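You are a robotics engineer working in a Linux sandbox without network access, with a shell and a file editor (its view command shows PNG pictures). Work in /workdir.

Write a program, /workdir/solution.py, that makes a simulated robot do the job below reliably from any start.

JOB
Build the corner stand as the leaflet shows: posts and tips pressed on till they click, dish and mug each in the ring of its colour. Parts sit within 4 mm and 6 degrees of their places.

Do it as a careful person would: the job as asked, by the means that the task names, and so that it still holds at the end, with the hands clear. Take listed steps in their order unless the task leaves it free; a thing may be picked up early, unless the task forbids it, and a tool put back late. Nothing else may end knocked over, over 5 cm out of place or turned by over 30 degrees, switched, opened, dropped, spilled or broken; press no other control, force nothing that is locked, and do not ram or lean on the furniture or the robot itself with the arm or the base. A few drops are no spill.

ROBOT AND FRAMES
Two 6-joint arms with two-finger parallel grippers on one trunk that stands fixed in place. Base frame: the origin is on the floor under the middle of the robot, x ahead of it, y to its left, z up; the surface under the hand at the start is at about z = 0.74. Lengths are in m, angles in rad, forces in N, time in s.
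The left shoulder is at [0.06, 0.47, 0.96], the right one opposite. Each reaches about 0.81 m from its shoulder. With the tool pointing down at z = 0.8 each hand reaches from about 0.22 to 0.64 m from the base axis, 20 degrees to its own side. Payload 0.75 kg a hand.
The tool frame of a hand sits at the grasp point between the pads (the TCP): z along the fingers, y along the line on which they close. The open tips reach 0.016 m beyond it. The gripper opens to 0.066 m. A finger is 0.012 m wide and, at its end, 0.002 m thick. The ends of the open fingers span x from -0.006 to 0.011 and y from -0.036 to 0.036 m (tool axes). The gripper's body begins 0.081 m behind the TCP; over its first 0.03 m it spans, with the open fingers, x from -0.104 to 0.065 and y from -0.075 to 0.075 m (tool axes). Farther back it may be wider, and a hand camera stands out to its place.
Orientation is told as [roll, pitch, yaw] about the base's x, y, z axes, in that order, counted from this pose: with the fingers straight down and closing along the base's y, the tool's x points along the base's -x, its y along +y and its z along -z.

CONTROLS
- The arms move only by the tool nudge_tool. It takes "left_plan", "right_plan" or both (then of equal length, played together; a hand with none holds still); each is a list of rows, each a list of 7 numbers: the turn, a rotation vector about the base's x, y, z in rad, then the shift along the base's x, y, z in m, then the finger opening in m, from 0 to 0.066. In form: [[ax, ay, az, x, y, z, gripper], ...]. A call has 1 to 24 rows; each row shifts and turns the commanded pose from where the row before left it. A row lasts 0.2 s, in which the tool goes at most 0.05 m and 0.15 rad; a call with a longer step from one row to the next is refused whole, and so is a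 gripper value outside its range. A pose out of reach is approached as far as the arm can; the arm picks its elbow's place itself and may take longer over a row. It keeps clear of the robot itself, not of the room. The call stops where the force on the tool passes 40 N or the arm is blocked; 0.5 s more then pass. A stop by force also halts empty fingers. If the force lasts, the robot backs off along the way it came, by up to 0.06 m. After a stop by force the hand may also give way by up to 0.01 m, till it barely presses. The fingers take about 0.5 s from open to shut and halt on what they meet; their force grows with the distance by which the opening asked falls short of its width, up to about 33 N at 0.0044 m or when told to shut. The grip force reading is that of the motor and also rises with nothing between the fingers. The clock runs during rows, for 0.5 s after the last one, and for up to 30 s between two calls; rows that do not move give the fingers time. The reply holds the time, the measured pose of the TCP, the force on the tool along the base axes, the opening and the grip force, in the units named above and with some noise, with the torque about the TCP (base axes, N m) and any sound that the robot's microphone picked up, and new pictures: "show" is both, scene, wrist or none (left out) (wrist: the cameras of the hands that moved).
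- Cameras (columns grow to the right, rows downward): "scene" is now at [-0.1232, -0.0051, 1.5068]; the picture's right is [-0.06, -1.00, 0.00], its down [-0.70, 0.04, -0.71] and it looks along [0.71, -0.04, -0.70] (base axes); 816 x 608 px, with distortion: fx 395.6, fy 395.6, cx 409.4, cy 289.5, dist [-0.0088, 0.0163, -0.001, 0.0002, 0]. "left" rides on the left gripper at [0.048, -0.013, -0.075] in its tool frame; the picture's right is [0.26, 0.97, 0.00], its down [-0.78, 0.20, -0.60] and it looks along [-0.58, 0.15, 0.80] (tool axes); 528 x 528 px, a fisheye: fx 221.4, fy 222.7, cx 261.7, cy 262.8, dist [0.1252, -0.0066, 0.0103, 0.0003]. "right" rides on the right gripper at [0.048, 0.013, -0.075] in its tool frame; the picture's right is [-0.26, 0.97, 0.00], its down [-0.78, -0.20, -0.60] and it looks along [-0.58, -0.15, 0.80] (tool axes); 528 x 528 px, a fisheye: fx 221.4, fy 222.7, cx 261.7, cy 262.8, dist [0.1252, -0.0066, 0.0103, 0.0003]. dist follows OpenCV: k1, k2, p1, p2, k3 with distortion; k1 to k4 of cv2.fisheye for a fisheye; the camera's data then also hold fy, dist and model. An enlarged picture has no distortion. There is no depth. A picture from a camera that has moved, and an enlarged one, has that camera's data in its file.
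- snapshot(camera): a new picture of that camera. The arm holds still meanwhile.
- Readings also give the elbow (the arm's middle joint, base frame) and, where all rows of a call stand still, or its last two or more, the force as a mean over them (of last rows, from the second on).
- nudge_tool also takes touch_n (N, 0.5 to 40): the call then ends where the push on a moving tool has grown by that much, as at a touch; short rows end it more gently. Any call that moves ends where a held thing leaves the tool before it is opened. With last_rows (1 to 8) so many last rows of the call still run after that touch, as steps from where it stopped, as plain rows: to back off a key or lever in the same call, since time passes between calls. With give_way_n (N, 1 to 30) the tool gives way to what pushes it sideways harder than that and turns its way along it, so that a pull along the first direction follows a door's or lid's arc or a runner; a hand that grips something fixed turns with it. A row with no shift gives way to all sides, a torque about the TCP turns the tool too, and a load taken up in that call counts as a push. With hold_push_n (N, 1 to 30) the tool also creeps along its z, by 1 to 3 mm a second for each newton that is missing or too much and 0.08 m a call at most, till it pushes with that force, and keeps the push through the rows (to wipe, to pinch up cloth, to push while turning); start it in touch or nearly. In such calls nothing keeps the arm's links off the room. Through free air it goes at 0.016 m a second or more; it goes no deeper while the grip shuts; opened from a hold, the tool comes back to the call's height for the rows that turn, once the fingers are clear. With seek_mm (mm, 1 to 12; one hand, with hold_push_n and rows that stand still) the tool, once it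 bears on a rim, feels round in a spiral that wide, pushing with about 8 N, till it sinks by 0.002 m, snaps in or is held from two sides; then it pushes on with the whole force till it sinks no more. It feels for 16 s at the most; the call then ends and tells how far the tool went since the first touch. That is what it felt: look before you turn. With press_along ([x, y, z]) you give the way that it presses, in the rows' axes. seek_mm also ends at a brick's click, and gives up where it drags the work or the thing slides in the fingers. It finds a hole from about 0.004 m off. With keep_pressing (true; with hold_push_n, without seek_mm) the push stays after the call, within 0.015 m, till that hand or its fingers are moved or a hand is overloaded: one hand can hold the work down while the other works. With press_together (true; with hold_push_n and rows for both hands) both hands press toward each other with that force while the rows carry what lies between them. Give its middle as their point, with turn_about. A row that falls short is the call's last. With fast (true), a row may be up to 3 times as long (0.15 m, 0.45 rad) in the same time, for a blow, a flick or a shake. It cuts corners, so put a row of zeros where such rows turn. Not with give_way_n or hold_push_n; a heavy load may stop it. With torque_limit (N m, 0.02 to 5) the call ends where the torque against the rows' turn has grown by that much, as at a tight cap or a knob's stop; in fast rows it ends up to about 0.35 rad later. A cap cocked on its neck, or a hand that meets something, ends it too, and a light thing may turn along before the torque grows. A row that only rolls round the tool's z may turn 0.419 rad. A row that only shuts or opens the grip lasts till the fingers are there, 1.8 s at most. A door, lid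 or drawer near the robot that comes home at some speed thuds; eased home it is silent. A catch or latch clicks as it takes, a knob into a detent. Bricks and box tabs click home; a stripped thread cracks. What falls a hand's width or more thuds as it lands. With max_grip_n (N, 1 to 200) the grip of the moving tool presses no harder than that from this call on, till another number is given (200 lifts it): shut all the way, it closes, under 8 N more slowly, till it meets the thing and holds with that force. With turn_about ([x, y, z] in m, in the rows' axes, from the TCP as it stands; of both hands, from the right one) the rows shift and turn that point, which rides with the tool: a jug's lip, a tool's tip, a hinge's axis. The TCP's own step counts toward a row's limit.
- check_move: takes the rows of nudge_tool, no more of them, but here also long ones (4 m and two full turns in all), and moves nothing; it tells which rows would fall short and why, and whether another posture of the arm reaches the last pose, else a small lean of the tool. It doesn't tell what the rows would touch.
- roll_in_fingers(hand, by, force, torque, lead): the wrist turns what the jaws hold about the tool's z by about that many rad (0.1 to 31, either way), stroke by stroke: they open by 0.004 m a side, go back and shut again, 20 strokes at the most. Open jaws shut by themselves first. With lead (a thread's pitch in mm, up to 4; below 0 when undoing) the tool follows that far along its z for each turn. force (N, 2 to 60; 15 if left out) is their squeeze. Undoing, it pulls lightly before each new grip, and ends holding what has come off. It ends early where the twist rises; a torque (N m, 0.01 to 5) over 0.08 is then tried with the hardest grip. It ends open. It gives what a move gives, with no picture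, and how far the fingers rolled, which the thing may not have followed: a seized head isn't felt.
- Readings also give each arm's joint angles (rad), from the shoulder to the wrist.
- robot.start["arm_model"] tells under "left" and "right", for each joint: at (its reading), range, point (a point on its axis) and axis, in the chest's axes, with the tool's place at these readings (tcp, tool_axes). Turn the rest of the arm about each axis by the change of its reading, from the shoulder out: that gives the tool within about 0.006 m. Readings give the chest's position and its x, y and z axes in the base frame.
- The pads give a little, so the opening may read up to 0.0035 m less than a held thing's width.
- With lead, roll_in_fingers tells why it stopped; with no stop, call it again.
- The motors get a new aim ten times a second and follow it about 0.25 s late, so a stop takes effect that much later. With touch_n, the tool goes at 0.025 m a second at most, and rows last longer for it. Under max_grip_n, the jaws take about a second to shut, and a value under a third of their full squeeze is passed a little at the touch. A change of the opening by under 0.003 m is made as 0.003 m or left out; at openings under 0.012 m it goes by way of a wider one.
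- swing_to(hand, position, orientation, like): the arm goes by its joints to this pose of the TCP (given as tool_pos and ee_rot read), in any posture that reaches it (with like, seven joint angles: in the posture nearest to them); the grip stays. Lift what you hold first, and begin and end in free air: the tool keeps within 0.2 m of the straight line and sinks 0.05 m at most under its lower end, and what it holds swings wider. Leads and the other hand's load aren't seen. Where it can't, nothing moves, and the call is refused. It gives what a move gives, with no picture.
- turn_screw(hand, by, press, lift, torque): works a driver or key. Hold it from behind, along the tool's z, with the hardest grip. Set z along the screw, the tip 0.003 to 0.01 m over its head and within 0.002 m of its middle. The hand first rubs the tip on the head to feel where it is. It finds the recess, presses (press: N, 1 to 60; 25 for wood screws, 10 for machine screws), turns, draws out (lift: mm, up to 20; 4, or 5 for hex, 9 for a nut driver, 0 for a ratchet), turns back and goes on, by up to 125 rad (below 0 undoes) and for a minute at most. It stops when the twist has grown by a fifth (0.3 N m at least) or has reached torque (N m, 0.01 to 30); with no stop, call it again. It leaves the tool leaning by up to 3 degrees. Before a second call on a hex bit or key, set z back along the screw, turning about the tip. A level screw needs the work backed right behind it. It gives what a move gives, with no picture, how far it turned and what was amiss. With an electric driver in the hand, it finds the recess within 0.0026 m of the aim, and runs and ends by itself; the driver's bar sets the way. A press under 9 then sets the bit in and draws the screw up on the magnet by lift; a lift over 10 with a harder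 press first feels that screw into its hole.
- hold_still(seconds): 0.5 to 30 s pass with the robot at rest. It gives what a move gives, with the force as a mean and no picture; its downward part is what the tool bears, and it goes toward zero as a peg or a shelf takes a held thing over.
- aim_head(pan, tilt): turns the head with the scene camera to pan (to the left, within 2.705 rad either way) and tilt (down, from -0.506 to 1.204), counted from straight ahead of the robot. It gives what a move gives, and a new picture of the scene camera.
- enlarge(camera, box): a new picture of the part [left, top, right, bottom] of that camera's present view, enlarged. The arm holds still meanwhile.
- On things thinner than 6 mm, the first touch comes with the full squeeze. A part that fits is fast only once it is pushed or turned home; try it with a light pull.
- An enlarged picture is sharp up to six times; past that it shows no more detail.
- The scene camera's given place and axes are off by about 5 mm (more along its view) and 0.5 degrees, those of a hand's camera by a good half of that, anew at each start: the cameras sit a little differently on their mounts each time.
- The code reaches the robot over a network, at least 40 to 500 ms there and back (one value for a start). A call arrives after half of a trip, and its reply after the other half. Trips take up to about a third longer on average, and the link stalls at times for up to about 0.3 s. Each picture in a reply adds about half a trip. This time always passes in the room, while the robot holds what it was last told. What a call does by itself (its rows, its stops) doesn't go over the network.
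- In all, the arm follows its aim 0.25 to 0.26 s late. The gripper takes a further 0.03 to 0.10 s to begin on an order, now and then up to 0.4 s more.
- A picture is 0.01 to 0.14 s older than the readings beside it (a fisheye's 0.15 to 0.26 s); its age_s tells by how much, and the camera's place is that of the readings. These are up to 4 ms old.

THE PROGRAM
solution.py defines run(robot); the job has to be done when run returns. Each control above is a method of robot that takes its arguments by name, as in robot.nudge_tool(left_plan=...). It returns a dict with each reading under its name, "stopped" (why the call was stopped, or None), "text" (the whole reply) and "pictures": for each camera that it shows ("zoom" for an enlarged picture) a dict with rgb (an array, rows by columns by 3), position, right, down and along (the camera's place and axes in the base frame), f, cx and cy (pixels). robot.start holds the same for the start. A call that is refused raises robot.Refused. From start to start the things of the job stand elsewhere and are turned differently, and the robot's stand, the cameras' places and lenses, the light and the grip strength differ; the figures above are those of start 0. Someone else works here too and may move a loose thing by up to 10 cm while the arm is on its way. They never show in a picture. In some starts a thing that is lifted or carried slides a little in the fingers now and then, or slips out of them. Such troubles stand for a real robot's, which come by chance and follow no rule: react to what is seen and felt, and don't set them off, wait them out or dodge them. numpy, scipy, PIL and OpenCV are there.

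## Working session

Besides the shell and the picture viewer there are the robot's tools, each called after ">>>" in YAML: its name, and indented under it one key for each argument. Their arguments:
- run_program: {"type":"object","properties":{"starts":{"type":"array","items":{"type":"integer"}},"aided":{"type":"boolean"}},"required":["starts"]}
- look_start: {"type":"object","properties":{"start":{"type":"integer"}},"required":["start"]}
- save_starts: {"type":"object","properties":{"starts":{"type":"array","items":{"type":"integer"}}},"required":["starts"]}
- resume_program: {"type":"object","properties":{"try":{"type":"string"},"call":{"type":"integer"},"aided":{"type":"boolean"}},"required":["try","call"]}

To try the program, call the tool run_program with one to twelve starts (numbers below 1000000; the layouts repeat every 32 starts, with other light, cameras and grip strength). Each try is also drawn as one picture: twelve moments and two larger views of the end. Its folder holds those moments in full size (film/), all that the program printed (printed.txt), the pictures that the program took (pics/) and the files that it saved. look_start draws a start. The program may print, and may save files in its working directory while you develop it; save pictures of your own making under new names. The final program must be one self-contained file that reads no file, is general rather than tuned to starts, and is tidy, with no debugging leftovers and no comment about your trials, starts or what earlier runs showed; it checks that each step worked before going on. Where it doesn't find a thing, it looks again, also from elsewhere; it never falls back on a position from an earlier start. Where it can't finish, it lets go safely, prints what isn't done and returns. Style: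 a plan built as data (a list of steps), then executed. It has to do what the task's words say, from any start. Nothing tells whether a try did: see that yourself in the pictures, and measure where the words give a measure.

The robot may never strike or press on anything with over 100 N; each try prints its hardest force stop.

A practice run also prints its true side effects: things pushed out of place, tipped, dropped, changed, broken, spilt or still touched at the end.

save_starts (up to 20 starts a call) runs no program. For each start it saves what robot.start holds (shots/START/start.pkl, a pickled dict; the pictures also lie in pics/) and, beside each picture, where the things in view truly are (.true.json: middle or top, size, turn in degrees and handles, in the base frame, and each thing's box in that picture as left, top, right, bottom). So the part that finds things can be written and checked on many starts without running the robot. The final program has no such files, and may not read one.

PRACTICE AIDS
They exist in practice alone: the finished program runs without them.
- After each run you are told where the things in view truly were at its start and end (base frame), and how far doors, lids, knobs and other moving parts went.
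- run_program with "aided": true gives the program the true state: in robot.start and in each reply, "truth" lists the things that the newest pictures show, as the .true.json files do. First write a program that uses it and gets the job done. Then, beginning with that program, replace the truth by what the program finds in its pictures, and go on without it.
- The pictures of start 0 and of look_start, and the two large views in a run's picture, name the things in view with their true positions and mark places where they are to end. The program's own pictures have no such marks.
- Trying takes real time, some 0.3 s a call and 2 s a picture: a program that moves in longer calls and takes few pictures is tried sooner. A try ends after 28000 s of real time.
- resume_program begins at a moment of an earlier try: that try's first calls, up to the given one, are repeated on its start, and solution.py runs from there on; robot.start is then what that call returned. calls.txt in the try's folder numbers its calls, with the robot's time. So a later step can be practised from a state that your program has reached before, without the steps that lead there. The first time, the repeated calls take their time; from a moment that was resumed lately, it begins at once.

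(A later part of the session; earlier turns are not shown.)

```bash
cd /workdir && cat src/h_job.py
```

```text
# ----------------------------------------------------------------------------
# Handling the parts
# ----------------------------------------------------------------------------

GRIPPED_FORCES, TOP_FORCES = np.arange(3, 19, 2.5), np.arange(4, 37, 4.0)
SHOULDERS = {"post": POST_RISE, "tip": 0.021}  # the heights at which the fingertips can press on them from above
FUMBLES = 0.0015 * np.array([(0, 0, 0), (0, 0, 0), (1, 0, 0), (-0.5, 0.87, 0), (-0.5, -0.87, 0)])


class Seat(NamedTuple):
    support: Thing
    offset: np.ndarray  # the part's pose in the support's frame
    depth: float        # how far the part goes down over a peg or into a ring

    @property
    def pose(self):
        return self.support.pose @ self.offset

    def misfit(self, part):
        """How far a part's feet are beside and above their places, at most, and how far it leans."""
        offsets = apply(part.pose, feet_of(part)) - apply(self.pose, feet_of(part))
        return norm(offsets[:, :2], axis=1).max(), offsets[:, Z].max(), np.arccos(min(part.pose[2, 2], 1))

    def has_entered(self, part):
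        beside, above, _ = self.misfit(part)
        LOG("down", part, self.pose)
        return beside < 0.004 and above < self.depth - 0.003

    def holds(self, part):
        beside, above, lean = self.misfit(part)
        LOG("down", part, self.pose)
        return beside < 0.004 and above < 0.003 and lean < 0.06


def feet_of(part):
    """The points by which a part meets its seat."""
    return np.zeros((1, 3)) if part.kind in ROUND else level(PEGS, 0.0)


def resting(frame, height):
    """The nearest upright pose at a height."""
    return pose((*frame[:2, 3], height), swing(frame[:3, Z], UP) @ frame[:3, :3])


class Hands:
    """What the two arms do with a part; each move is aimed and checked with the cameras."""

    def __init__(self, scene):
        self.scene, self.arms = scene, scene.arms

    def terrain(self, arm):
        return Terrain([thing for thing in self.scene.things if thing is not arm.held])

    def travel(self, arm, goal):
        arm.follow(self.terrain(arm).path(arm, goal, arm.gap if arm.held else arm.opening))

    def park(self, arm):
        """Takes an arm out of the way of the other one and of the head's camera."""
        place = np.array([0.3, 0.55 * arm.side, 1.04])
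        if norm(arm.pose[:3, 3] - place) > 0.05:
            self.travel(arm, pose(place) @ leaning(arm.heading(place), 0.3))

    def take_turn(self, arm):
        self.park(self.arms[arm is self.arms[0]])

    def view_from(self, arm, spot):
        """Holds an arm's camera over a spot on the table, and looks."""
        self.take_turn(arm)
        goals = raised(pose((*spot, TABLE_TOP)) @ leaning(arm.heading(np.r_[spot, 0]), 0.15), np.arange(0.19, 0.36, 0.04))
        room = self.terrain(arm).room(arm, arm.joints_for(goals, JOINT_LOW[2]), arm.opening, 0.03)
        self.travel(arm, goals[np.argmax(room > 0.03)] if room.max() > 0.03 else goals[-1])
        return self.scene.look(arm)

    def pick(self, route):
        arm, part = route.arm, route.part
        grasp, axis = inv(part.pose) @ route.tool, part.pose[:3, Z]

        def over(height):
            return raised(part.pose @ grasp, height)

        close = part.middle[Z] + 0.014
        self.take_turn(arm)
        arm.opening = opening_for(route.width)
        self.travel(arm, over(close + 0.05))
        for height in (close, close / 2):
            self.scene.look(arm, part)
            if part.pose[:3, Z] @ axis < 0.9:
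                raise Trouble(f"the {part.kind} lies another way round")
            arm.move(over(height), stride=0.015)
        arm.settle(over(close / 2), np.zeros(3), across=0.0015, tries=2)
        arm.move(over(0), stride=0.01)
        arm.settle(over(0), np.zeros(3), across=0.001, tries=3)
        LOG("grasp", arm, part, grasp)
        arm.grip(0.0)
        if not -0.004 < arm.gap - route.width < 0.003 or arm.gap < 0.001:
            raise Trouble(f"the fingers did not close on the {part.kind}")
        part.pose = pose(-(inv(arm.pose) @ over(0))[Y, 3] * arm.pose[:3, Y]) @ part.pose
        part.holder, arm.held = arm.hand, part
        if part.kind == "post" and not part.lies and 0.003 < part.place[Z] - TABLE_TOP < 0.01:
            self.scene.things.append(Thing("tray pin", pose(part.place)))
        arm.move(raised(arm.pose, 0.025), stride=0.007)

    def let_go(self, arm):
        """Takes off the pressure, opens the fingers and lifts them clear."""
        part = arm.held
        arm.press(arm.pose, np.zeros(3), [0])
        part.holder = arm.held = None
        arm.grip(opening_for(arm.gap))
        arm.move(raised(arm.pose, max(part.middle[Z], 0.02) + 0.015), stride=0.01)

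    def put_down(self, arm, frame):
        part = arm.held
        self.travel(arm, arm.bringing(frame, 0.04))
        self.scene.look(arm, part)
        arm.move(arm.bringing(frame, 0.012))
        self.scene.look(arm, part)
        arm.settle(arm.bringing(frame, 0.008), apply(inv(arm.pose), part.centre), across=0.003, angle=0.015)
        arm.move(arm.bringing(frame, -0.002), stride=0.005, free=False)
        part.pose = pose((part.place - frame[:3, 3]) * (1, 1, 0)) @ frame
        self.let_go(arm)

    def enter(self, arm, seat, clicks):
        """Lowers the held part onto its seat, and presses one that is to click as hard as the grip holds."""
        part = arm.held

        def foot():
            return apply(inv(arm.pose) @ part.pose, feet_of(part).mean(0))

        def is_down():
            return arm.clicked or (self.scene.look(arm, part, seat.support) and seat.has_entered(part))

        self.travel(arm, arm.bringing(seat.pose, seat.depth + 0.035))
        self.scene.look(arm, part, seat.support)
        for fumble in pose(FUMBLES):
            for height in (0.014, 0.007):
                arm.move(arm.bringing(seat.pose, seat.depth + height), stride=0.01)
                self.scene.look(arm, part, seat.support)
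            goal = fumble @ arm.bringing(seat.pose, 0)
            arm.settle(raised(goal, seat.depth + 0.004), foot(), angle=0.025 if part.kind in ROUND else 0.009, tries=5)
            LOG("hover", arm, part, seat.pose)
            arm.move(pose(apply(goal, foot()) - apply(arm.pose, foot())) @ arm.pose, stride=0.005, free=False)
            arm.press(arm.pose, foot(), [1.5])
            if not is_down():
                continue
            if clicks and not arm.clicked:
                goal = arm.bringing(seat.pose, 0)
                arm.press(pose(apply(arm.pose, foot()) - apply(goal, foot())) @ goal, foot(), GRIPPED_FORCES)
            if not clicks or is_down():
                return
        raise Trouble(f"the {part.kind} does not go down onto its seat")

    def press_home(self, arm, part, seat):
        """Presses on a part from above with the fingertips till it clicks."""
        axes = arm.pose[:3, :3]
        corner = min(((x, 0, FINGER[0][2]) for x in FINGER[0][0]), key=lambda point: (axes @ point)[Z])

        def over(frame, height):
            return pose(apply(frame, (SHOULDERS[part.kind] + height) * UP) - axes @ corner, axes)

        for _ in range(2):
            arm.move(over(part.pose, 0.014))
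            self.scene.look(arm, part, seat.support)
            if not seat.has_entered(part):
                break
            arm.opening = 0.02 if part.kind == "post" else 0.006
            arm.move(over(part.pose, 0.004), stride=0.005)
            arm.settle(over(part.pose, 0.003), corner, across=0.001)
            arm.grip(0.006)
            arm.move(over(seat.pose, 0), stride=0.005, free=False)
            arm.press(over(seat.pose, 0), corner, TOP_FORCES)
            arm.press(arm.pose, corner, [0])
            arm.grip(0.03)
            arm.move(raised(arm.pose, 0.025), stride=0.01)
            if arm.clicked:
                return
        raise Trouble(f"the {part.kind} did not click")

    def fit_on(self, arm, seat, clicks):
        """Puts the held part on its seat; it then belongs to the seat's support."""
        part, arm.clicked = arm.held, False
        try:
            self.enter(arm, seat, clicks)
            self.let_go(arm)
            part.pose = resting(part.pose, seat.pose[2, 3])
            if not clicks:
                self.scene.look(arm, part, seat.support)
                if not seat.holds(part):
                    raise Trouble(f"the {part.kind} does not sit in its place")
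                part.pose, part.holder = resting(part.pose, seat.pose[2, 3]), seat.support
            elif not arm.clicked:
                self.press_home(arm, part, seat)
        finally:
            if clicks and arm.clicked:
                part.pose, part.holder, part.fast, arm.held = seat.pose, seat.support, True, None

    def get_clear(self):
        """Frees and parks both arms; a part that has slipped out of the fingers is forgotten."""
        for arm in self.arms:
            arm.rest()
            if arm.held and arm.gap < 0.001:
                self.scene.things.remove(arm.held)
                arm.held = None
            if not arm.held and arm.opening < 0.01:
                arm.grip(min(arm.gap + 0.015, OPEN))
            self.park(arm)


# ----------------------------------------------------------------------------
# The job
# ----------------------------------------------------------------------------

class Step(NamedTuple):
    part: str       # what is put on
    support: str    # the part that carries it
    place: tuple    # in the support's frame
    depth: float    # how far it goes down over a peg or into a ring
    clicks: bool    # whether it is pressed on till it clicks

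    def __str__(self):
        return f"{self.part} on the {self.support}"


def leaflet_plan():
    """The leaflet's steps in order."""
    return [*[Step("post", "base", (*peg, SLAB_TOP), 0.012, True) for peg in PEGS],
            Step("soap shelf", "base", (0, 0, SLAB_TOP + POST_RISE), 0.009, False),
            Step("dish", "soap shelf", (*RING, SHELF_FLOOR), 0.006, False),
            *[Step("post", "soap shelf", (*peg, STUD_FOOT), 0.012, True) for peg in PEGS],
            Step("mug shelf", "soap shelf", (0, 0, STUD_FOOT + POST_RISE), 0.009, False),
            *[Step("tip", "mug shelf", (*peg, STUD_FOOT), 0.009, True) for peg in PEGS],
            Step("mug", "mug shelf", (*RING, SHELF_FLOOR), 0.006, False)]


NEAR_VIEWPOINTS, FAR_VIEWPOINTS = np.array([(0.4, 0.27), (0.38, 0.06)]), np.array([(0.58, 0.08), (0.62, 0.32)])
MOVES_PER_STEP = 10
KEEP_OUT = [turned("room", [(0.09, 0), (0.09, 0.01), (0, 0.01)])]


class Builder:
    """Carries out a plan: again and again it takes up the first step that is not done."""

    def __init__(self, robot, plan):
        self.scene = Scene(robot, [Arm(robot, name) for name in ("left", "right")])
        self.hands, self.arms, self.plan = Hands(self.scene), self.scene.arms, plan
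        self.troubles = (Trouble, robot.Refused)
        self.prepared, self.ghosts, self.set_aside, self.misses = False, (), [], 0

    def look_around(self, viewpoints):
        """Looks from the hands' cameras, which also shows how the arms truly stand."""
        for arm, spot in itertools.product(self.arms, viewpoints):
            self.scene.search(self.hands.view_from(arm, spot * (1, arm.side)))

    def prepare(self):
        for arm in self.arms:
            self.hands.park(arm)
        self.scene.aim_head()
        for arm in self.arms:
            self.scene.calibrate_camera(arm)
        self.scene.survey()
        self.look_around(NEAR_VIEWPOINTS)
        self.prepared = True

    def take_stock(self):
        self.hands.get_clear()
        self.scene.survey()

    def is_done(self, step):
        return any(part.holder and part.holder.kind == step.support
                   and norm(apply(part.holder.pose, step.place) - part.place) < 0.01
                   for part in self.scene.of_kind(step.part))

    def to_do(self):
        return [step for step in self.plan if not self.is_done(step)]

    def next_step_for(self, kind):
        return next((step for step in self.to_do() if step.part == kind), None)

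    def support_of(self, step):
        """The part that carries a step's seat, or a ghost of it in its place if it is not there yet."""
        if earlier := self.next_step_for(step.support):
            return Thing(step.support, self.support_of(earlier).pose @ pose(earlier.place))
        if self.scene.missing(step.support):
            raise Trouble(f"the {step.support} is not to be seen")
        return self.scene.of_kind(step.support)[0]

    def planner(self, part, ghosts=(), leniency=0.0):
        step = self.next_step_for(part.kind)
        return Planner(self.scene, part, self.support_of(step).pose @ pose(step.place), ghosts, leniency)

    def early_route(self):
        """A route away for a part that the growing stand would hem in."""
        for part in self.scene.loose(*ROUND):
            support = self.support_of(self.next_step_for(part.kind))
            if (support not in self.scene.things and self.set_aside.count(part) < 2
                    and norm((part.centre - support.centre)[:2]) < 2 * support.size):
                planner = self.planner(part, [support], leniency=0.5)
                if planner.hemmed_in() and np.isfinite((route := planner.relayed()).cost):
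                    return route
        return None

    def own_route(self, step):
        """The best route of a part to a step's seat; parts that stand round the dish go first."""
        seat = apply(self.support_of(step).pose, step.place)
        parts = self.scene.loose(step.part)
        parts = [part for part in parts if norm(part.place - seat) < 0.02] or parts
        for leniency in (0.0, 0.8):
            planners = [self.planner(part, leniency=leniency) for part in parts]
            routes = [planner.straight() for planner in planners]
            if cheapest(routes).cost > RELAY_COST + 3:
                routes += [planner.relayed() for planner in planners]
            best = min(routes, key=lambda route: route.cost + sum(25 * norm(route.part.place - dish.place)
                                                                  for dish in self.scene.loose("dish")))
            if np.isfinite(best.cost):
                return best
        return None

    def clearing_route(self, step):
        """A route away for the nearest part that may be in the way of a step's own."""
        pairs = [(norm(other.centre - part.centre), part, other) for part in self.scene.loose(step.part)
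                 for other in self.scene.loose(*ROUND) if other is not part]
        for distance, part, other in sorted(pairs, key=lambda pair: pair[0]):
            if distance < 0.06 + part.size + other.size:
                route = self.planner(other, [Thing("keep out", pose(part.centre), KEEP_OUT)], leniency=0.5).relayed()
                if np.isfinite(route.cost):
                    return route
        raise Trouble(f"no arm can take a {step.part} to its seat")

    def fetch(self, step):
        """Picks up the part that is to move next."""
        if not self.scene.loose(step.part) or self.scene.missing("base"):
            self.look_around(np.vstack([NEAR_VIEWPOINTS, FAR_VIEWPOINTS]))
        if not self.scene.loose(step.part):
            raise Trouble(f"no loose {step.part} is to be seen")
        route = self.early_route() or self.own_route(step) or self.clearing_route(step)
        LOG("route", step, route)
        self.hands.pick(route)
        self.ghosts, self.misses = route.ghosts, 0
        self.set_aside += [route.part] * bool(route.ghosts)

    def deliver(self, arm, step):
        """Takes the held part to its seat, or to a stop: on its way there, out of the way, or to be gripped anew."""
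        to_seat = step is not None and arm.held.kind == step.part and not self.ghosts and self.misses < 3
        self.misses += 1
        frame, seated = self.planner(arm.held, self.ghosts).place(arm, to_seat)
        LOG("deliver", arm, frame, seated)
        if seated:
            support = self.support_of(step)
            self.hands.fit_on(arm, Seat(support, inv(support.pose) @ frame, step.depth), step.clicks)
        else:
            self.hands.put_down(arm, frame)

    def holding_arm(self):
        return next((arm for arm in self.arms if arm.held), None)

    def carry_out(self, step):
        """Makes one move toward a step; after the last step it looks at the whole once more."""
        if not self.prepared:
            self.prepare()
        if not self.holding_arm():
            self.fetch(step)
        self.deliver(self.holding_arm(), step)
        if not self.to_do():
            self.take_stock()

    def attempt(self, action, *arguments):
        """Does an action, and tells whether it went without trouble."""
        try:
            action(*arguments)
        except self.troubles as trouble:
            print(f"Trouble: {trouble}")
            return False
        return True

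    def build(self):
        moves = collections.Counter()
        while (to_do := self.to_do()) and moves[to_do[0]] < MOVES_PER_STEP:
            LOG("state", self)
            moves[to_do[0]] += 1
            if self.attempt(self.carry_out, to_do[0]):
                for arm in self.arms:
                    arm.bad_postures.clear()
            else:
                for arm in self.arms:
                    arm.bad_postures.append(arm.joints)
                self.attempt(self.take_stock)
        for _ in range(3):
            if self.holding_arm():
                self.attempt(self.deliver, self.holding_arm(), None)
            self.attempt(self.hands.get_clear)
        print("Not done: " + ", ".join(map(str, to_do)) if to_do else "The stand is built.")


def run(robot):
    Builder(robot, leaflet_plan()).build()
```

```bash
cd /workdir && cat src/f_scene.py src/e_arm.py
```

```text
# ----------------------------------------------------------------------------
# What is where
# ----------------------------------------------------------------------------

WORK_LOW, WORK_HIGH = np.array([0.17, -0.5]), np.array([0.87, 0.62])
CAMERA_DOUBT = spread(0.005, 0.01)
LOOK_ALIKES = [("tray",), ("leaflet",), FLAT, ("post",), ("mug",), ("dish",), ("tip",)]
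SEEN = 0.35  # the least likeness of a thing that is taken to be there


def in_work_area(points):
    return ((points[:, :2] > WORK_LOW) & (points[:, :2] < WORK_HIGH)).all(1)


def attitudes_of(kind):
    """Lists of the ways in which a thing may rest, the usual ones first."""
    if kind == "tray":
        return [upright(kind, 60)[:30]]
    if kind == "leaflet":
        return [about(Z, np.linspace(-0.4, 0.4, 11))]
    if kind not in ROUND:
        return [upright(kind, 40)]
    if kind == "tip":
        return [[pose(), *lying(kind, 12)]]
    return [[pose()]] + ([lying(kind, 32)] if kind in LYING_RADIUS else [])


def sliding(thing, shift):
    """The covariance of a thing that may have slid on what it rests on; a lying post may have an end on something."""
    rise = shift / 2 if thing.kind == "post" and thing.lies else 1e-5
    return spread(shift, rise / thing.size, rise, shift / thing.size)


def overlaps(thing, others):
    """Whether a thing would stand where one of the others is."""
    spots = thing.centre[:2] + thing.size * DISC
    spots = spots[heights([thing], spots)[1] >= 0]
    return (heights(others, spots)[0] > thing.corners[:, Z].min() + 0.004).mean() > 0.08


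class Scene:
    """The things on the table, as the cameras have seen them."""

    def __init__(self, robot, arms):
        self.robot, self.arms = robot, arms
        self.things = [Thing("table", pose(TABLE_TOP * UP))]
        self.head = Rig(camera_pose(robot.start["pictures"]["scene"]))
        self.doubted = []  # places at which a hand's camera did not show what was expected

    @property
    def bodies(self):
        """The things and the arms."""
        return self.things + [body for arm in self.arms for body in (arm.hand, arm.limbs)]

    def of_kind(self, *kinds):
        return [thing for thing in self.things if thing.kind in kinds]

    def loose(self, *kinds):
        return [thing for thing in self.of_kind(*kinds) if not thing.holder]

    def missing(self, kind):
        return STOCK[kind] - len(self.of_kind(kind))

    def aim_head(self):
        x, y, z = np.r_[(WORK_LOW + WORK_HIGH) / 2, TABLE_TOP] - self.head.pose[:3, 3]
        reply = self.robot.aim_head(pan=float(np.arctan2(y, x)), tilt=float(np.arctan2(-z, np.hypot(x, y))))
        self.head.pose = camera_pose(reply["pictures"]["scene"])

    def view(self, arm=None, points=None):
        """A new picture by an arm's camera or else the head's, enlarged round some points if they are given."""
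        camera, *carrier = (arm.name, arm.hand, arm.camera.pose) if arm else ("scene", self.head)
        if points is None:
            return View(self.robot.snapshot(camera=camera)["pictures"][camera], *carrier)
        whole = View(self.robot.start["pictures"][camera], *carrier)
        pixels = whole.project(points)
        size = whole.size * np.clip((np.ptp(pixels, axis=0) / whole.size).max() * 1.1, 1 / 6, 0.9)
        corner = np.clip((pixels.min(0) + pixels.max(0) - size) / 2, 0, whole.size - size)
        reply = self.robot.enlarge(camera=camera, box=[int(side) for side in (*corner, *(corner + size))])
        return View(reply["pictures"]["zoom"], *carrier)

    def calibrate_camera(self, arm):
        """Finds how the camera sits on the hand, from where it shows the open fingertips."""
        pictures = [self.robot.start["pictures"][arm.name], self.robot.snapshot(camera=arm.name)["pictures"][arm.name]]
        views = [View(picture, arm.camera) for picture in pictures]
        fingers = Thing("fingers", pose(), fingertips(OPEN, "finger"))
        things = [fingers, Thing("backdrop", pose(), [box((-5, 5), (-5, 5), (0.3, 0.4), "paper")])]
        start, doubt = arm.camera.pose, spread(0.003, 0.004)
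        hunt(views, things, [fingers], arm.camera, doubt)
        fit(views, things, [fingers], {arm.camera: doubt / 4}, (4, 3, 3), {arm.camera: start})
        LOG("camera", arm.name, twist_between(start, arm.camera.pose), likeness(views, things, [fingers]))

    def landmarks(self):
        return [thing for thing in self.of_kind(*STOCK) if thing.kind != "leaflet" and not thing.in_hand]

    def refine(self, views, head_doubt):
        """Lays all known things on the head's pictures, and so finds how the head truly stands."""
        landmarks = self.landmarks()
        fit(views, self.bodies, landmarks,
            {self.head: head_doubt, **{thing: sliding(thing, 0.01) for thing in landmarks if not thing.holder}})

    def survey(self):
        """Checks from the head that every thing is where it was, and looks for those that are not."""
        strips = np.linspace(WORK_LOW[1], WORK_HIGH[1], 8)
        views = [self.view()] + [
            self.view(points=level(list(itertools.product((WORK_LOW[0], WORK_HIGH[0]), sides)), TABLE_TOP))
            for sides in zip(strips[0::2], strips[3::2])]
        if self.landmarks():
            self.follow_stand(views)
            self.refine(views, CAMERA_DOUBT / 25)
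        for thing in self.landmarks():
            if not thing.fast and not any(other.holder is thing for other in self.things):
                quality, share = self.sighting(views, thing)
                LOG("recheck", thing, quality, share)
                if quality < SEEN / 2 and share > 0.4:
                    self.things.remove(thing)
        self.search(views)

    def follow_stand(self, views):
        """Finds the stand again, with all that is on it, if it has been moved."""
        for base in self.of_kind("base"):
            parts = [thing for thing in self.things if thing.moves_with(base)]
            before, best = base.pose, likeness(views, self.bodies, parts)[0]
            if best < SEEN:
                for shift in (0.05, 0.015):
                    hunt(views[:1], self.bodies, parts, base, spread(shift, 1e-4, 1e-4, 4 * shift))
                if likeness(views, self.bodies, parts)[0] < best:
                    move_body(base, twist_between(base.pose, before), self.things)

    def sighting(self, views, thing):
        """The likeness of a thing to these views, and the share of its outline that nothing hides."""
        bodies = self.bodies + [thing] * (thing not in self.things)
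        quality, count = likeness(views, bodies, [thing])
        if thing.kind in PARTS:
            quality *= colouring(max(views, key=lambda view: view.detail(thing.centre)), bodies, thing)
        return quality, count / (likeness(views, self.of_kind("table") + [thing], [thing])[1] + 1)

    def search(self, views):
        """Looks in these views for the things whose places are not known, at last also on the base and the shelves."""
        from_head = views[0].rig is self.head
        for kinds in LOOK_ALIKES if from_head else LOOK_ALIKES[2:]:
            floors = [("table",) if "tray" in kinds else ("table", "tray")] + [FLAT] * (kinds[0] in ROUND)
            for floor, attitudes in itertools.product(floors, attitudes_of(kinds[0])):
                if any(map(self.missing, kinds)):
                    self.find(kinds, views, self.guesses(kinds, attitudes, self.of_kind(*floor), views))
                    if from_head and kinds[0] in ("tray", "base"):
                        self.refine(views, CAMERA_DOUBT)

    def guesses(self, kinds, attitudes, floors, views):
        """The poses at which a quick scan of the views finds the outline of some kinds of thing best."""
        kind, count = kinds[0], 2 * sum(map(self.missing, kinds)) + 4
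        scanned = views[1:] if kind in ROUND and len(views) > 1 else views[:1]
        guesses = [guess for view in scanned for guess in scan(view, self.bodies, floors, kind, attitudes, in_work_area)]
        chosen, places = [], 0
        for score, frame in sorted(guesses, key=lambda guess: -guess[0]):
            thing = Thing(kind, frame)
            near = [other for other in chosen if norm(other.centre - thing.centre) < 0.35 * thing.size + 0.005]
            if places == count or score < SEEN / 2:
                break
            if (len(near) < 4 and all(norm(twist_between(other.pose, frame)[3:]) > 0.7 for other in near)
                    and (kind == "leaflet" or in_work_area(thing.corners).all())):
                chosen.append(thing)
                places += not near
        return [thing.pose for thing in chosen]

    def find(self, kinds, views, guesses):
        """Adds the best matches among some guesses for the missing things of kinds that have the same outline."""
        candidates, close_ups = {}, []
        for thing in (Thing(kind, frame) for frame in guesses for kind in kinds if self.missing(kind)):
            candidates[thing] = views
            if thing.kind == "tip" and views[0].rig is self.head and self.arms:
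                if not any(view.shows(view.project(thing.centre), 60) for view in close_ups):
                    close_ups.append(self.view(points=thing.centre[None]))
                candidates[thing] = [view for view in close_ups if view.shows(view.project(thing.centre), 60)] or views
            self.slide_to_fit(candidates[thing], thing)

        def merit(thing):
            others = self.of_kind("tray") if thing.kind == "tray" else self.of_kind(*PARTS, "leaflet")
            if not self.missing(thing.kind) or overlaps(thing, others):
                return 0
            quality, share = self.sighting(candidates[thing], thing)
            return quality * min(1, 2 * share) * 0.6 ** self.doubts(thing)

        while candidates:
            merits = {thing: merit(thing) for thing in candidates}
            best = max(merits, key=merits.get)
            LOG("found", best.kind, merits[best], best, False, sorted(merits.values())[::-1])
            if merits[best] < (0.7 * SEEN if best.kind == "tray" else SEEN):
                return
            self.things.append(best)
            candidates = {thing: shown for thing, shown in candidates.items() if thing is not best and merits[thing] > SEEN / 2}

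    def slide_to_fit(self, views, thing):
        """Slides a resting thing to where it fits the views best, and gives its likeness there."""
        bodies = self.bodies + [thing] * (thing not in self.things)
        hunt(views, bodies, [thing], thing, sliding(thing, 0.002 + 0.06 * thing.size), 0.25)
        fit(views, bodies, [thing], {thing: sliding(thing, 0.004)}, (5, 3))
        return likeness(views, bodies, [thing])[0]

    def doubts(self, thing):
        return sum(norm(thing.centre - place) < 0.008 for place in self.doubted)

    def look(self, arm, part=None, support=None):
        """Finds from an arm's camera where its hand truly is, and where the things near it are.

        The part is the one that the hand is about to take, holds or has let go. Unless it stands on the table,
        the head's camera looks at it from a second side.
        """
        arm.rest()
        views = [self.view(arm)]
        landmarks = [thing for thing in self.landmarks() if norm(thing.centre - views[0].eye) < 0.35 + thing.size]
        starts = {body: body.pose for body in (self.head, *self.bodies)}
        priors = {arm.hand: arm.doubt(), **{thing: sliding(thing, 0.0015) for thing in landmarks if not thing.holder}}
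        hunt(views, self.bodies, landmarks, arm.hand, 2 * arm.doubt())
        if part and (support or part.in_hand or part.lies):
            views.append(self.view(points=np.vstack([thing.corners for thing in (part, support) if thing])))
            priors[self.head] = CAMERA_DOUBT / 10
            if support and support.holder:
                priors[support] = sliding(support, 0.0005)
            fit(views, self.bodies, [thing for thing in landmarks if thing is not part], priors, (6,), starts)
        if part:
            priors[part] = self.hunt_held(views, arm) if part.in_hand else self.hunt_resting(views, part, support)
        subjects = landmarks + [part] * (part not in (None, *landmarks))
        doubts = fit(views, self.bodies, subjects, priors, starts={arm.hand: starts[arm.hand]})
        LOG("look", self, arm, part, views, subjects, starts,
            (likeness(views[:1], self.bodies, landmarks)[0], likeness(views, self.bodies, [part])[0] if part else 1))
        if unseen := self.unseen(views, landmarks, part, support):
            for body, frame in starts.items():
                body.pose = frame
            raise Trouble(f"the {arm.name} camera does not show the {unseen} where expected")
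        arm.learn(doubts[arm.hand] + spread(0.0004, 0.002))
        return views

    def hunt_held(self, views, arm):
        """Finds a held part again if it has slid in the fingers, and gives the covariance of its pose."""
        part, slide = arm.held, 0.001
        for reach in (0.003, 0.01):
            expected, before = part.pose, likeness(views, self.bodies, [part])[0]
            if reach > 0.003 and before > SEEN:
                break
            hunt(views, self.bodies, [part], part, arm.looseness(reach))
            if likeness(views, self.bodies, [part])[0] > before + 0.15:
                slide = 0.003
            else:
                part.pose = expected
        return arm.looseness(slide)

    def hunt_resting(self, views, part, support):
        """Finds a resting part, and which way round a lying one is; gives the covariance of its pose."""
        doubt = spread(0.002, 0.03) if support else sliding(part, 0.004)
        hunt(views, self.bodies, [part], part, doubt)
        if part.lies:
            quality, frame = self.slide_to_fit(views, part), part.pose
            part.pose = pose(part.centre) @ about(Z, np.pi) @ pose(-part.centre) @ frame
            other = self.slide_to_fit(views, part)
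            LOG("ways", quality, other)
            if other < quality + 0.03:
                part.pose = frame
        return doubt

    def unseen(self, views, landmarks, part, support):
        """Names what the views ought to show and do not. A thing that is gone from the table is forgotten."""
        if likeness(views[:1], self.bodies, landmarks)[0] < SEEN:
            return "things near it"
        for thing in self.landmarks() + [part] * bool(part and part.in_hand):
            if thing not in (part, support) and (thing.holder or thing not in landmarks or self.doubts(thing)):
                continue
            quality, count = likeness(views, self.bodies, [thing])
            if thing is part:
                gone = quality < (SEEN / 2 if support or part.in_hand else SEEN)
            else:
                gone = count > 40 and quality < (SEEN if thing is support else SEEN / 4)
            if gone:
                self.doubted.append(thing.centre)
                if thing.kind in ROUND and not thing.holder and thing.corners[:, Z].min() < TABLE_TOP + 0.01:
                    self.things.remove(thing)
                return thing.kind
        return None


# ----------------------------------------------------------------------------
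# The arms
# ----------------------------------------------------------------------------

OPEN = 0.066
ROW_SHIFT, ROW_TURN, MAX_ROWS = 0.045, 0.135, 24
FINGERS_DOWN = about(Y, np.pi)

# Waist, shoulder, elbow, forearm roll, wrist and tool roll: all zero with the arm stretched straight ahead.
JOINT_AXES = (Z, Y, Y, X, Y, X)
JOINT_LOW = np.array([-2.0, -2.7, 0.45, -2.9, 0.22, -2.9])
JOINT_HIGH = np.array([2.0, -0.17, 2.7, 2.9, 2.12, 2.9])
SLACK = np.array([1.4, 11.0, 5.0, 2.2, 2.8, 1.8]) * 1e-3  # half of each joint's friction band, rad
STIFFNESS = np.array([76.0, 295.0, 295.0, 62.0, 125.0, 10.0])  # of each joint's motor, N m per rad


def leaning(heading, lean):
    """The tool's pose with the fingers leaning from straight down toward a heading."""
    return about(Z, heading) @ about(Y, -np.asarray(lean)) @ FINGERS_DOWN


class Linkage:
    """The kinematics of an arm."""

    def __init__(self, model, chest):
        joints = np.array([*np.array(model["point"])[[1, 3, 5]], model["tcp"]]) + chest
        self.shoulder = joints[0]
        self.upper, self.fore, self.hand = norm(np.diff(joints, axis=0), axis=1)

    def frames(self, joints):
        """The frame at each joint, and last that of the tool."""
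        frames = [pose(self.shoulder)]
        for axis, angle, length in zip(JOINT_AXES, joints.T, (0, self.upper, self.fore, 0, 0, self.hand)):
            frames.append(frames[-1] @ about(axis, angle) @ pose((length, 0, 0)))
        return frames[:-1] + [frames[-1] @ about(Y, np.pi / 2)]

    def tool(self, joints):
        return self.frames(joints)[-1]

    def joints(self, tools, least_bend=0.0):
        """The joint angles for poses of the tool; a pose out of reach is drawn in toward the shoulder."""
        x, y, z = (tools[..., :3, 3] - self.hand * tools[..., :3, Z] - self.shoulder).T
        cosine = (x * x + y * y + z * z - self.upper ** 2 - self.fore ** 2) / (2 * self.upper * self.fore)
        waist, bend = np.arctan2(y, x), np.arccos(np.clip(cosine, -1, np.cos(least_bend)))
        pitch = -np.arctan2(z, np.hypot(x, y)) - np.arctan2(np.sin(bend), self.upper / self.fore + np.cos(bend))
        wrist = about(Y, -pitch - bend) @ about(Z, -waist) @ tools @ about(Y, -np.pi / 2)
        return np.stack([waist, pitch, bend, np.arctan2(wrist[..., 1, 0], -wrist[..., 2, 0]),
                         np.arccos(np.clip(wrist[..., 0, 0], -1, 1)),
                         np.arctan2(wrist[..., 0, 1], wrist[..., 0, 2])], -1)

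    def jacobian(self, joints, point=(0, 0, 0)):
        """How a point of the tool moves and turns with each joint."""
        *frames, tool = self.frames(joints)
        axes = np.array([frame[:3, axis] for frame, axis in zip(frames, JOINT_AXES)])
        return np.vstack([np.cross(axes, apply(tool, point) - np.array(frames)[:, :3, 3]).T, axes.T])


class Arm:
    """One arm. Its `pose` is where the tool truly is: the readings, corrected by what the cameras saw."""

    def __init__(self, robot, name):
        self.robot, self.name, self.side = robot, name, 1 if name == "left" else -1
        self.linkage = Linkage(robot.start["arm_model"][name], np.array(robot.start["chest position"]))
        # The errors of the readings: in the joints, in the shoulder's place, in the tool's frame,
        # and one in the tool's frame that wanders as the arm moves.
        self.error, self.wander = np.zeros(21), spread(0.0012, 0.007)
        self.covariance = block_diag(np.diag(np.square([0.025, 0.01, 0.015, 0.06, 0.03, 0.03, 0.008, 0.008, 0.003])),
                                     spread(0.003, 0.012), self.wander)
        self.hand, self.limbs = (Thing(kind, pose(), hand_solids(self.side, OPEN)) for kind in ("hand", "limbs"))
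        self.held, self.clicked, self.joints, self.bad_postures = None, False, np.zeros(6), []
        self.read(robot.start)
        self.camera = Rig(inv(self.pose) @ camera_pose(robot.start["pictures"][name]))
        # The motors' aim lies beyond the joints by a sag, and by the friction band on the side last taken up.
        self.aim, self.sag, self.slack, self.opening = self.joints, np.zeros(6), np.zeros(6), OPEN

    @property
    def pose(self):
        return self.hand.pose

    def reading(self, name):
        return np.array(self.reply[f"{self.name}_{name}"], float)

    def read(self, reply):
        self.reply = reply
        self.clicked |= "snap" in str(reply.get("heard"))
        axes = Rotation.from_euler("xyz", self.reading("ee_rot")).as_matrix()
        joints = self.linkage.joints(pose(self.reading("tool_pos"), axes) @ FINGERS_DOWN)
        kept = np.exp(-norm(joints - self.joints))
        fade = np.r_[np.ones(15), np.full(6, kept)]
        self.error, self.covariance = fade * self.error, np.outer(fade, fade) * self.covariance
        self.covariance[15:, 15:] += (1 - kept ** 2) * self.wander
        self.joints, self.gap = joints, float(self.reading("finger_gap"))
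        before, self.hand.pose = self.pose, self.true_pose(joints)
        if self.held:
            self.held.pose = self.pose @ inv(before) @ self.held.pose
        self.hand.reshape(hand_solids(self.side, self.gap))
        self.limbs.reshape(limb_solids([frame[:3, 3] for frame in self.linkage.frames(joints + self.error[:6])[1:4]]))

    def tool_error(self):
        return twisted(pose(), self.error[9:15] + self.error[15:])

    def true_pose(self, joints):
        return pose(self.error[6:9]) @ self.linkage.tool(joints + self.error[:6]) @ self.tool_error()

    def joints_for(self, goals, least_bend=0.0):
        tools = pose(-self.error[6:9]) @ goals @ inv(self.tool_error())
        return self.linkage.joints(tools, least_bend + self.error[2]) - self.error[:6]

    def heading(self, point):
        x, y, _ = point - self.linkage.shoulder
        return np.arctan2(y, x)

    def bringing(self, frame, height):
        """The tool's pose that brings the held part to a height over a frame."""
        return raised(frame, height) @ inv(self.held.pose) @ self.pose

    def error_slopes(self):
        axes = block_diag(self.pose[:3, :3], self.pose[:3, :3])
        return np.hstack([self.linkage.jacobian(self.joints + self.error[:6]), np.eye(6, 3), axes, axes])

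    def doubt(self):
        """The covariance of the tool's true pose."""
        slopes = self.error_slopes()
        return slopes @ self.covariance @ slopes.T + spread(0.0002, 0.001)

    def looseness(self, slide):
        """The covariance of the held thing's pose; it slides between the pads more readily than across them."""
        axes, lever = self.pose[:3, :3], self.held.place - self.pose[:3, 3]
        carry = np.block([[axes, np.cross(axes.T, lever).T], [np.zeros((3, 3)), axes]])
        return carry @ np.diag(np.square([slide, 0.0007, slide, 0.025, 20 * slide, 0.025])) @ carry.T

    def learn(self, doubt_left):
        """Takes over a pose of the hand that was found in a picture."""
        slopes, doubt = self.error_slopes(), self.doubt()
        gain = self.covariance @ slopes.T @ inv(doubt)
        for _ in range(3):
            self.error = self.error + gain @ twist_between(self.true_pose(self.joints), self.pose)
        self.error[15:] += slopes[:, 15:].T @ twist_between(self.true_pose(self.joints), self.pose)
        self.covariance = self.covariance - gain @ (doubt - doubt_left) @ gain.T

    def play(self, aims, free=True):
        """Leads the motors' aim through a list of joint angles."""
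        rows, before = [], self.joints
        for aim in aims:
            twist = twist_between(self.linkage.tool(self.aim), self.linkage.tool(aim))
            count = int(max(norm(twist[:3]) / ROW_SHIFT, norm(twist[3:]) / ROW_TURN)) + 1
            rows += [[*map(float, np.roll(twist / count, 3)), float(self.opening)]] * count
            self.aim = aim
        for first in range(0, len(rows), MAX_ROWS):
            self.read(self.robot.nudge_tool(**{f"{self.name}_plan": rows[first:first + MAX_ROWS]}))
            stop = self.reply["stopped"] or next((key for key in self.reply if "out of reach" in key), None)
            if stop:
                self.aim, self.slack = self.joints + self.sag + self.strain(), np.zeros(6)
                raise Trouble(f"the {self.name} arm stopped: {stop}")
        if free:
            lag, moved = self.aim - self.joints - self.sag, self.joints - before
            excess = lag - np.where(moved * self.slack > 0.002, self.slack * SLACK, np.clip(lag, -SLACK, SLACK))
            self.sag = self.sag + excess * (1.0 if norm(moved) > 0.15 else 0.5)

    def strain(self):
        """How far the motors' aim lies beyond the joints, going by the force that is read."""
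        load = np.r_[self.reading("ft_force"), self.reading("torque")]
        return -self.linkage.jacobian(self.joints).T @ load / STIFFNESS

    def aims_along(self, path):
        """The aims that lead through a list of joint angles, with each joint's friction band taken up."""
        aims = []
        for joints, target in zip([self.joints, *path], path):
            self.slack = np.where(abs(target - joints) > 2e-4, np.sign(target - joints), self.slack)
            aims.append(target + self.sag + self.slack * SLACK)
        return aims

    def follow(self, path, free=True):
        """Goes through a list of joint angles and comes to rest gently."""
        *path, last, end = [self.joints, *path]
        self.play(self.aims_along([*path, last, *easing(last, end)][1:]), free)

    def move(self, goal, stride=0.02, free=True):
        """Goes to a true pose along a straight line."""
        twist = twist_between(self.pose, goal)
        count = int(max(norm(twist[:3]) / stride, norm(twist[3:]) / 0.08)) + 1
        line = np.array([twisted(self.pose, twist * k / count) for k in range(1, count + 1)])
        path = self.joints_for(line, JOINT_LOW[2] - 0.05)
        if abs(np.diff([self.joints, *path], axis=0)).max() > 0.8:
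            raise Trouble(f"the {self.name} wrist cannot follow a straight line here")
        self.follow(path, free)

    def settle(self, goal, point, across=0.0007, angle=0.025, tries=4):
        """Brings a point of the tool to where it would be at the goal, as nearly as a few small steps can."""
        tolerance = np.array([across, across, 0.002, angle, angle, angle])
        for _ in range(tries):
            miss = twist_between(self.pose @ pose(point), goal @ pose(point))
            if norm(miss[:2]) < across and (abs(miss) < tolerance).all():
                return
            jacobian = self.linkage.jacobian(self.joints + self.error[:6], point)
            step = self.least_step(jacobian / tolerance[:, None], miss / tolerance)
            self.play(easing(self.aim, np.where(step == 0, self.aim, self.aims_along([self.joints + step])[0])))

    def least_step(self, jacobian, miss):
        """The joints' step for a small miss; a joint turns back through its friction band only if it must."""
        choices = []
        for still in itertools.product((False, True), repeat=2):
            moving, step = ~np.array([False, *still, False, False, False]), np.zeros(6)
            step[moving] = np.linalg.lstsq(jacobian[:, moving], miss, rcond=None)[0]
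            scatter = moving * (0.0003 + 0.15 * abs(step) + 0.1 * SLACK * abs(np.sign(step) - self.slack))
            choices.append((norm(jacobian @ step - miss) ** 2 + norm(jacobian * scatter) ** 2, step))
        return min(choices, key=lambda choice: choice[0])[1]

    def press(self, goal, point, forces):
        """Presses down at a point of the tool with one force after the other, and keeps the tool straight over the goal.

        It ends early at a click, or where the tool sinks away.
        """
        def held():
            return self.joints_for(raised(goal, self.pose[2, 3] - goal[2, 3]))

        start, trim = self.pose, np.zeros(6)
        for force in forces:
            levers = -self.linkage.jacobian(self.joints + self.error[:6], point)[Z]
            self.slack = np.clip(levers / 0.05, -1, 1) * (force > 0)
            aim = held() + self.sag + self.slack * SLACK + trim + force * levers / STIFFNESS
            self.play(np.linspace(self.aim, aim, 4)[1:], free=False)
            LOG("press", self, force, goal)
            if self.clicked or self.pose[2, 3] < start[2, 3] - 0.005:
                return
            trim += 0.5 * (held() - self.joints)

    def grip(self, opening):
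        self.opening = opening
        self.rest()

    def rest(self):
        self.play([self.aim], free=False)


def easing(start, end):
    return [start + share * (end - start) for share in (0.6, 0.9, 1.0)]
```

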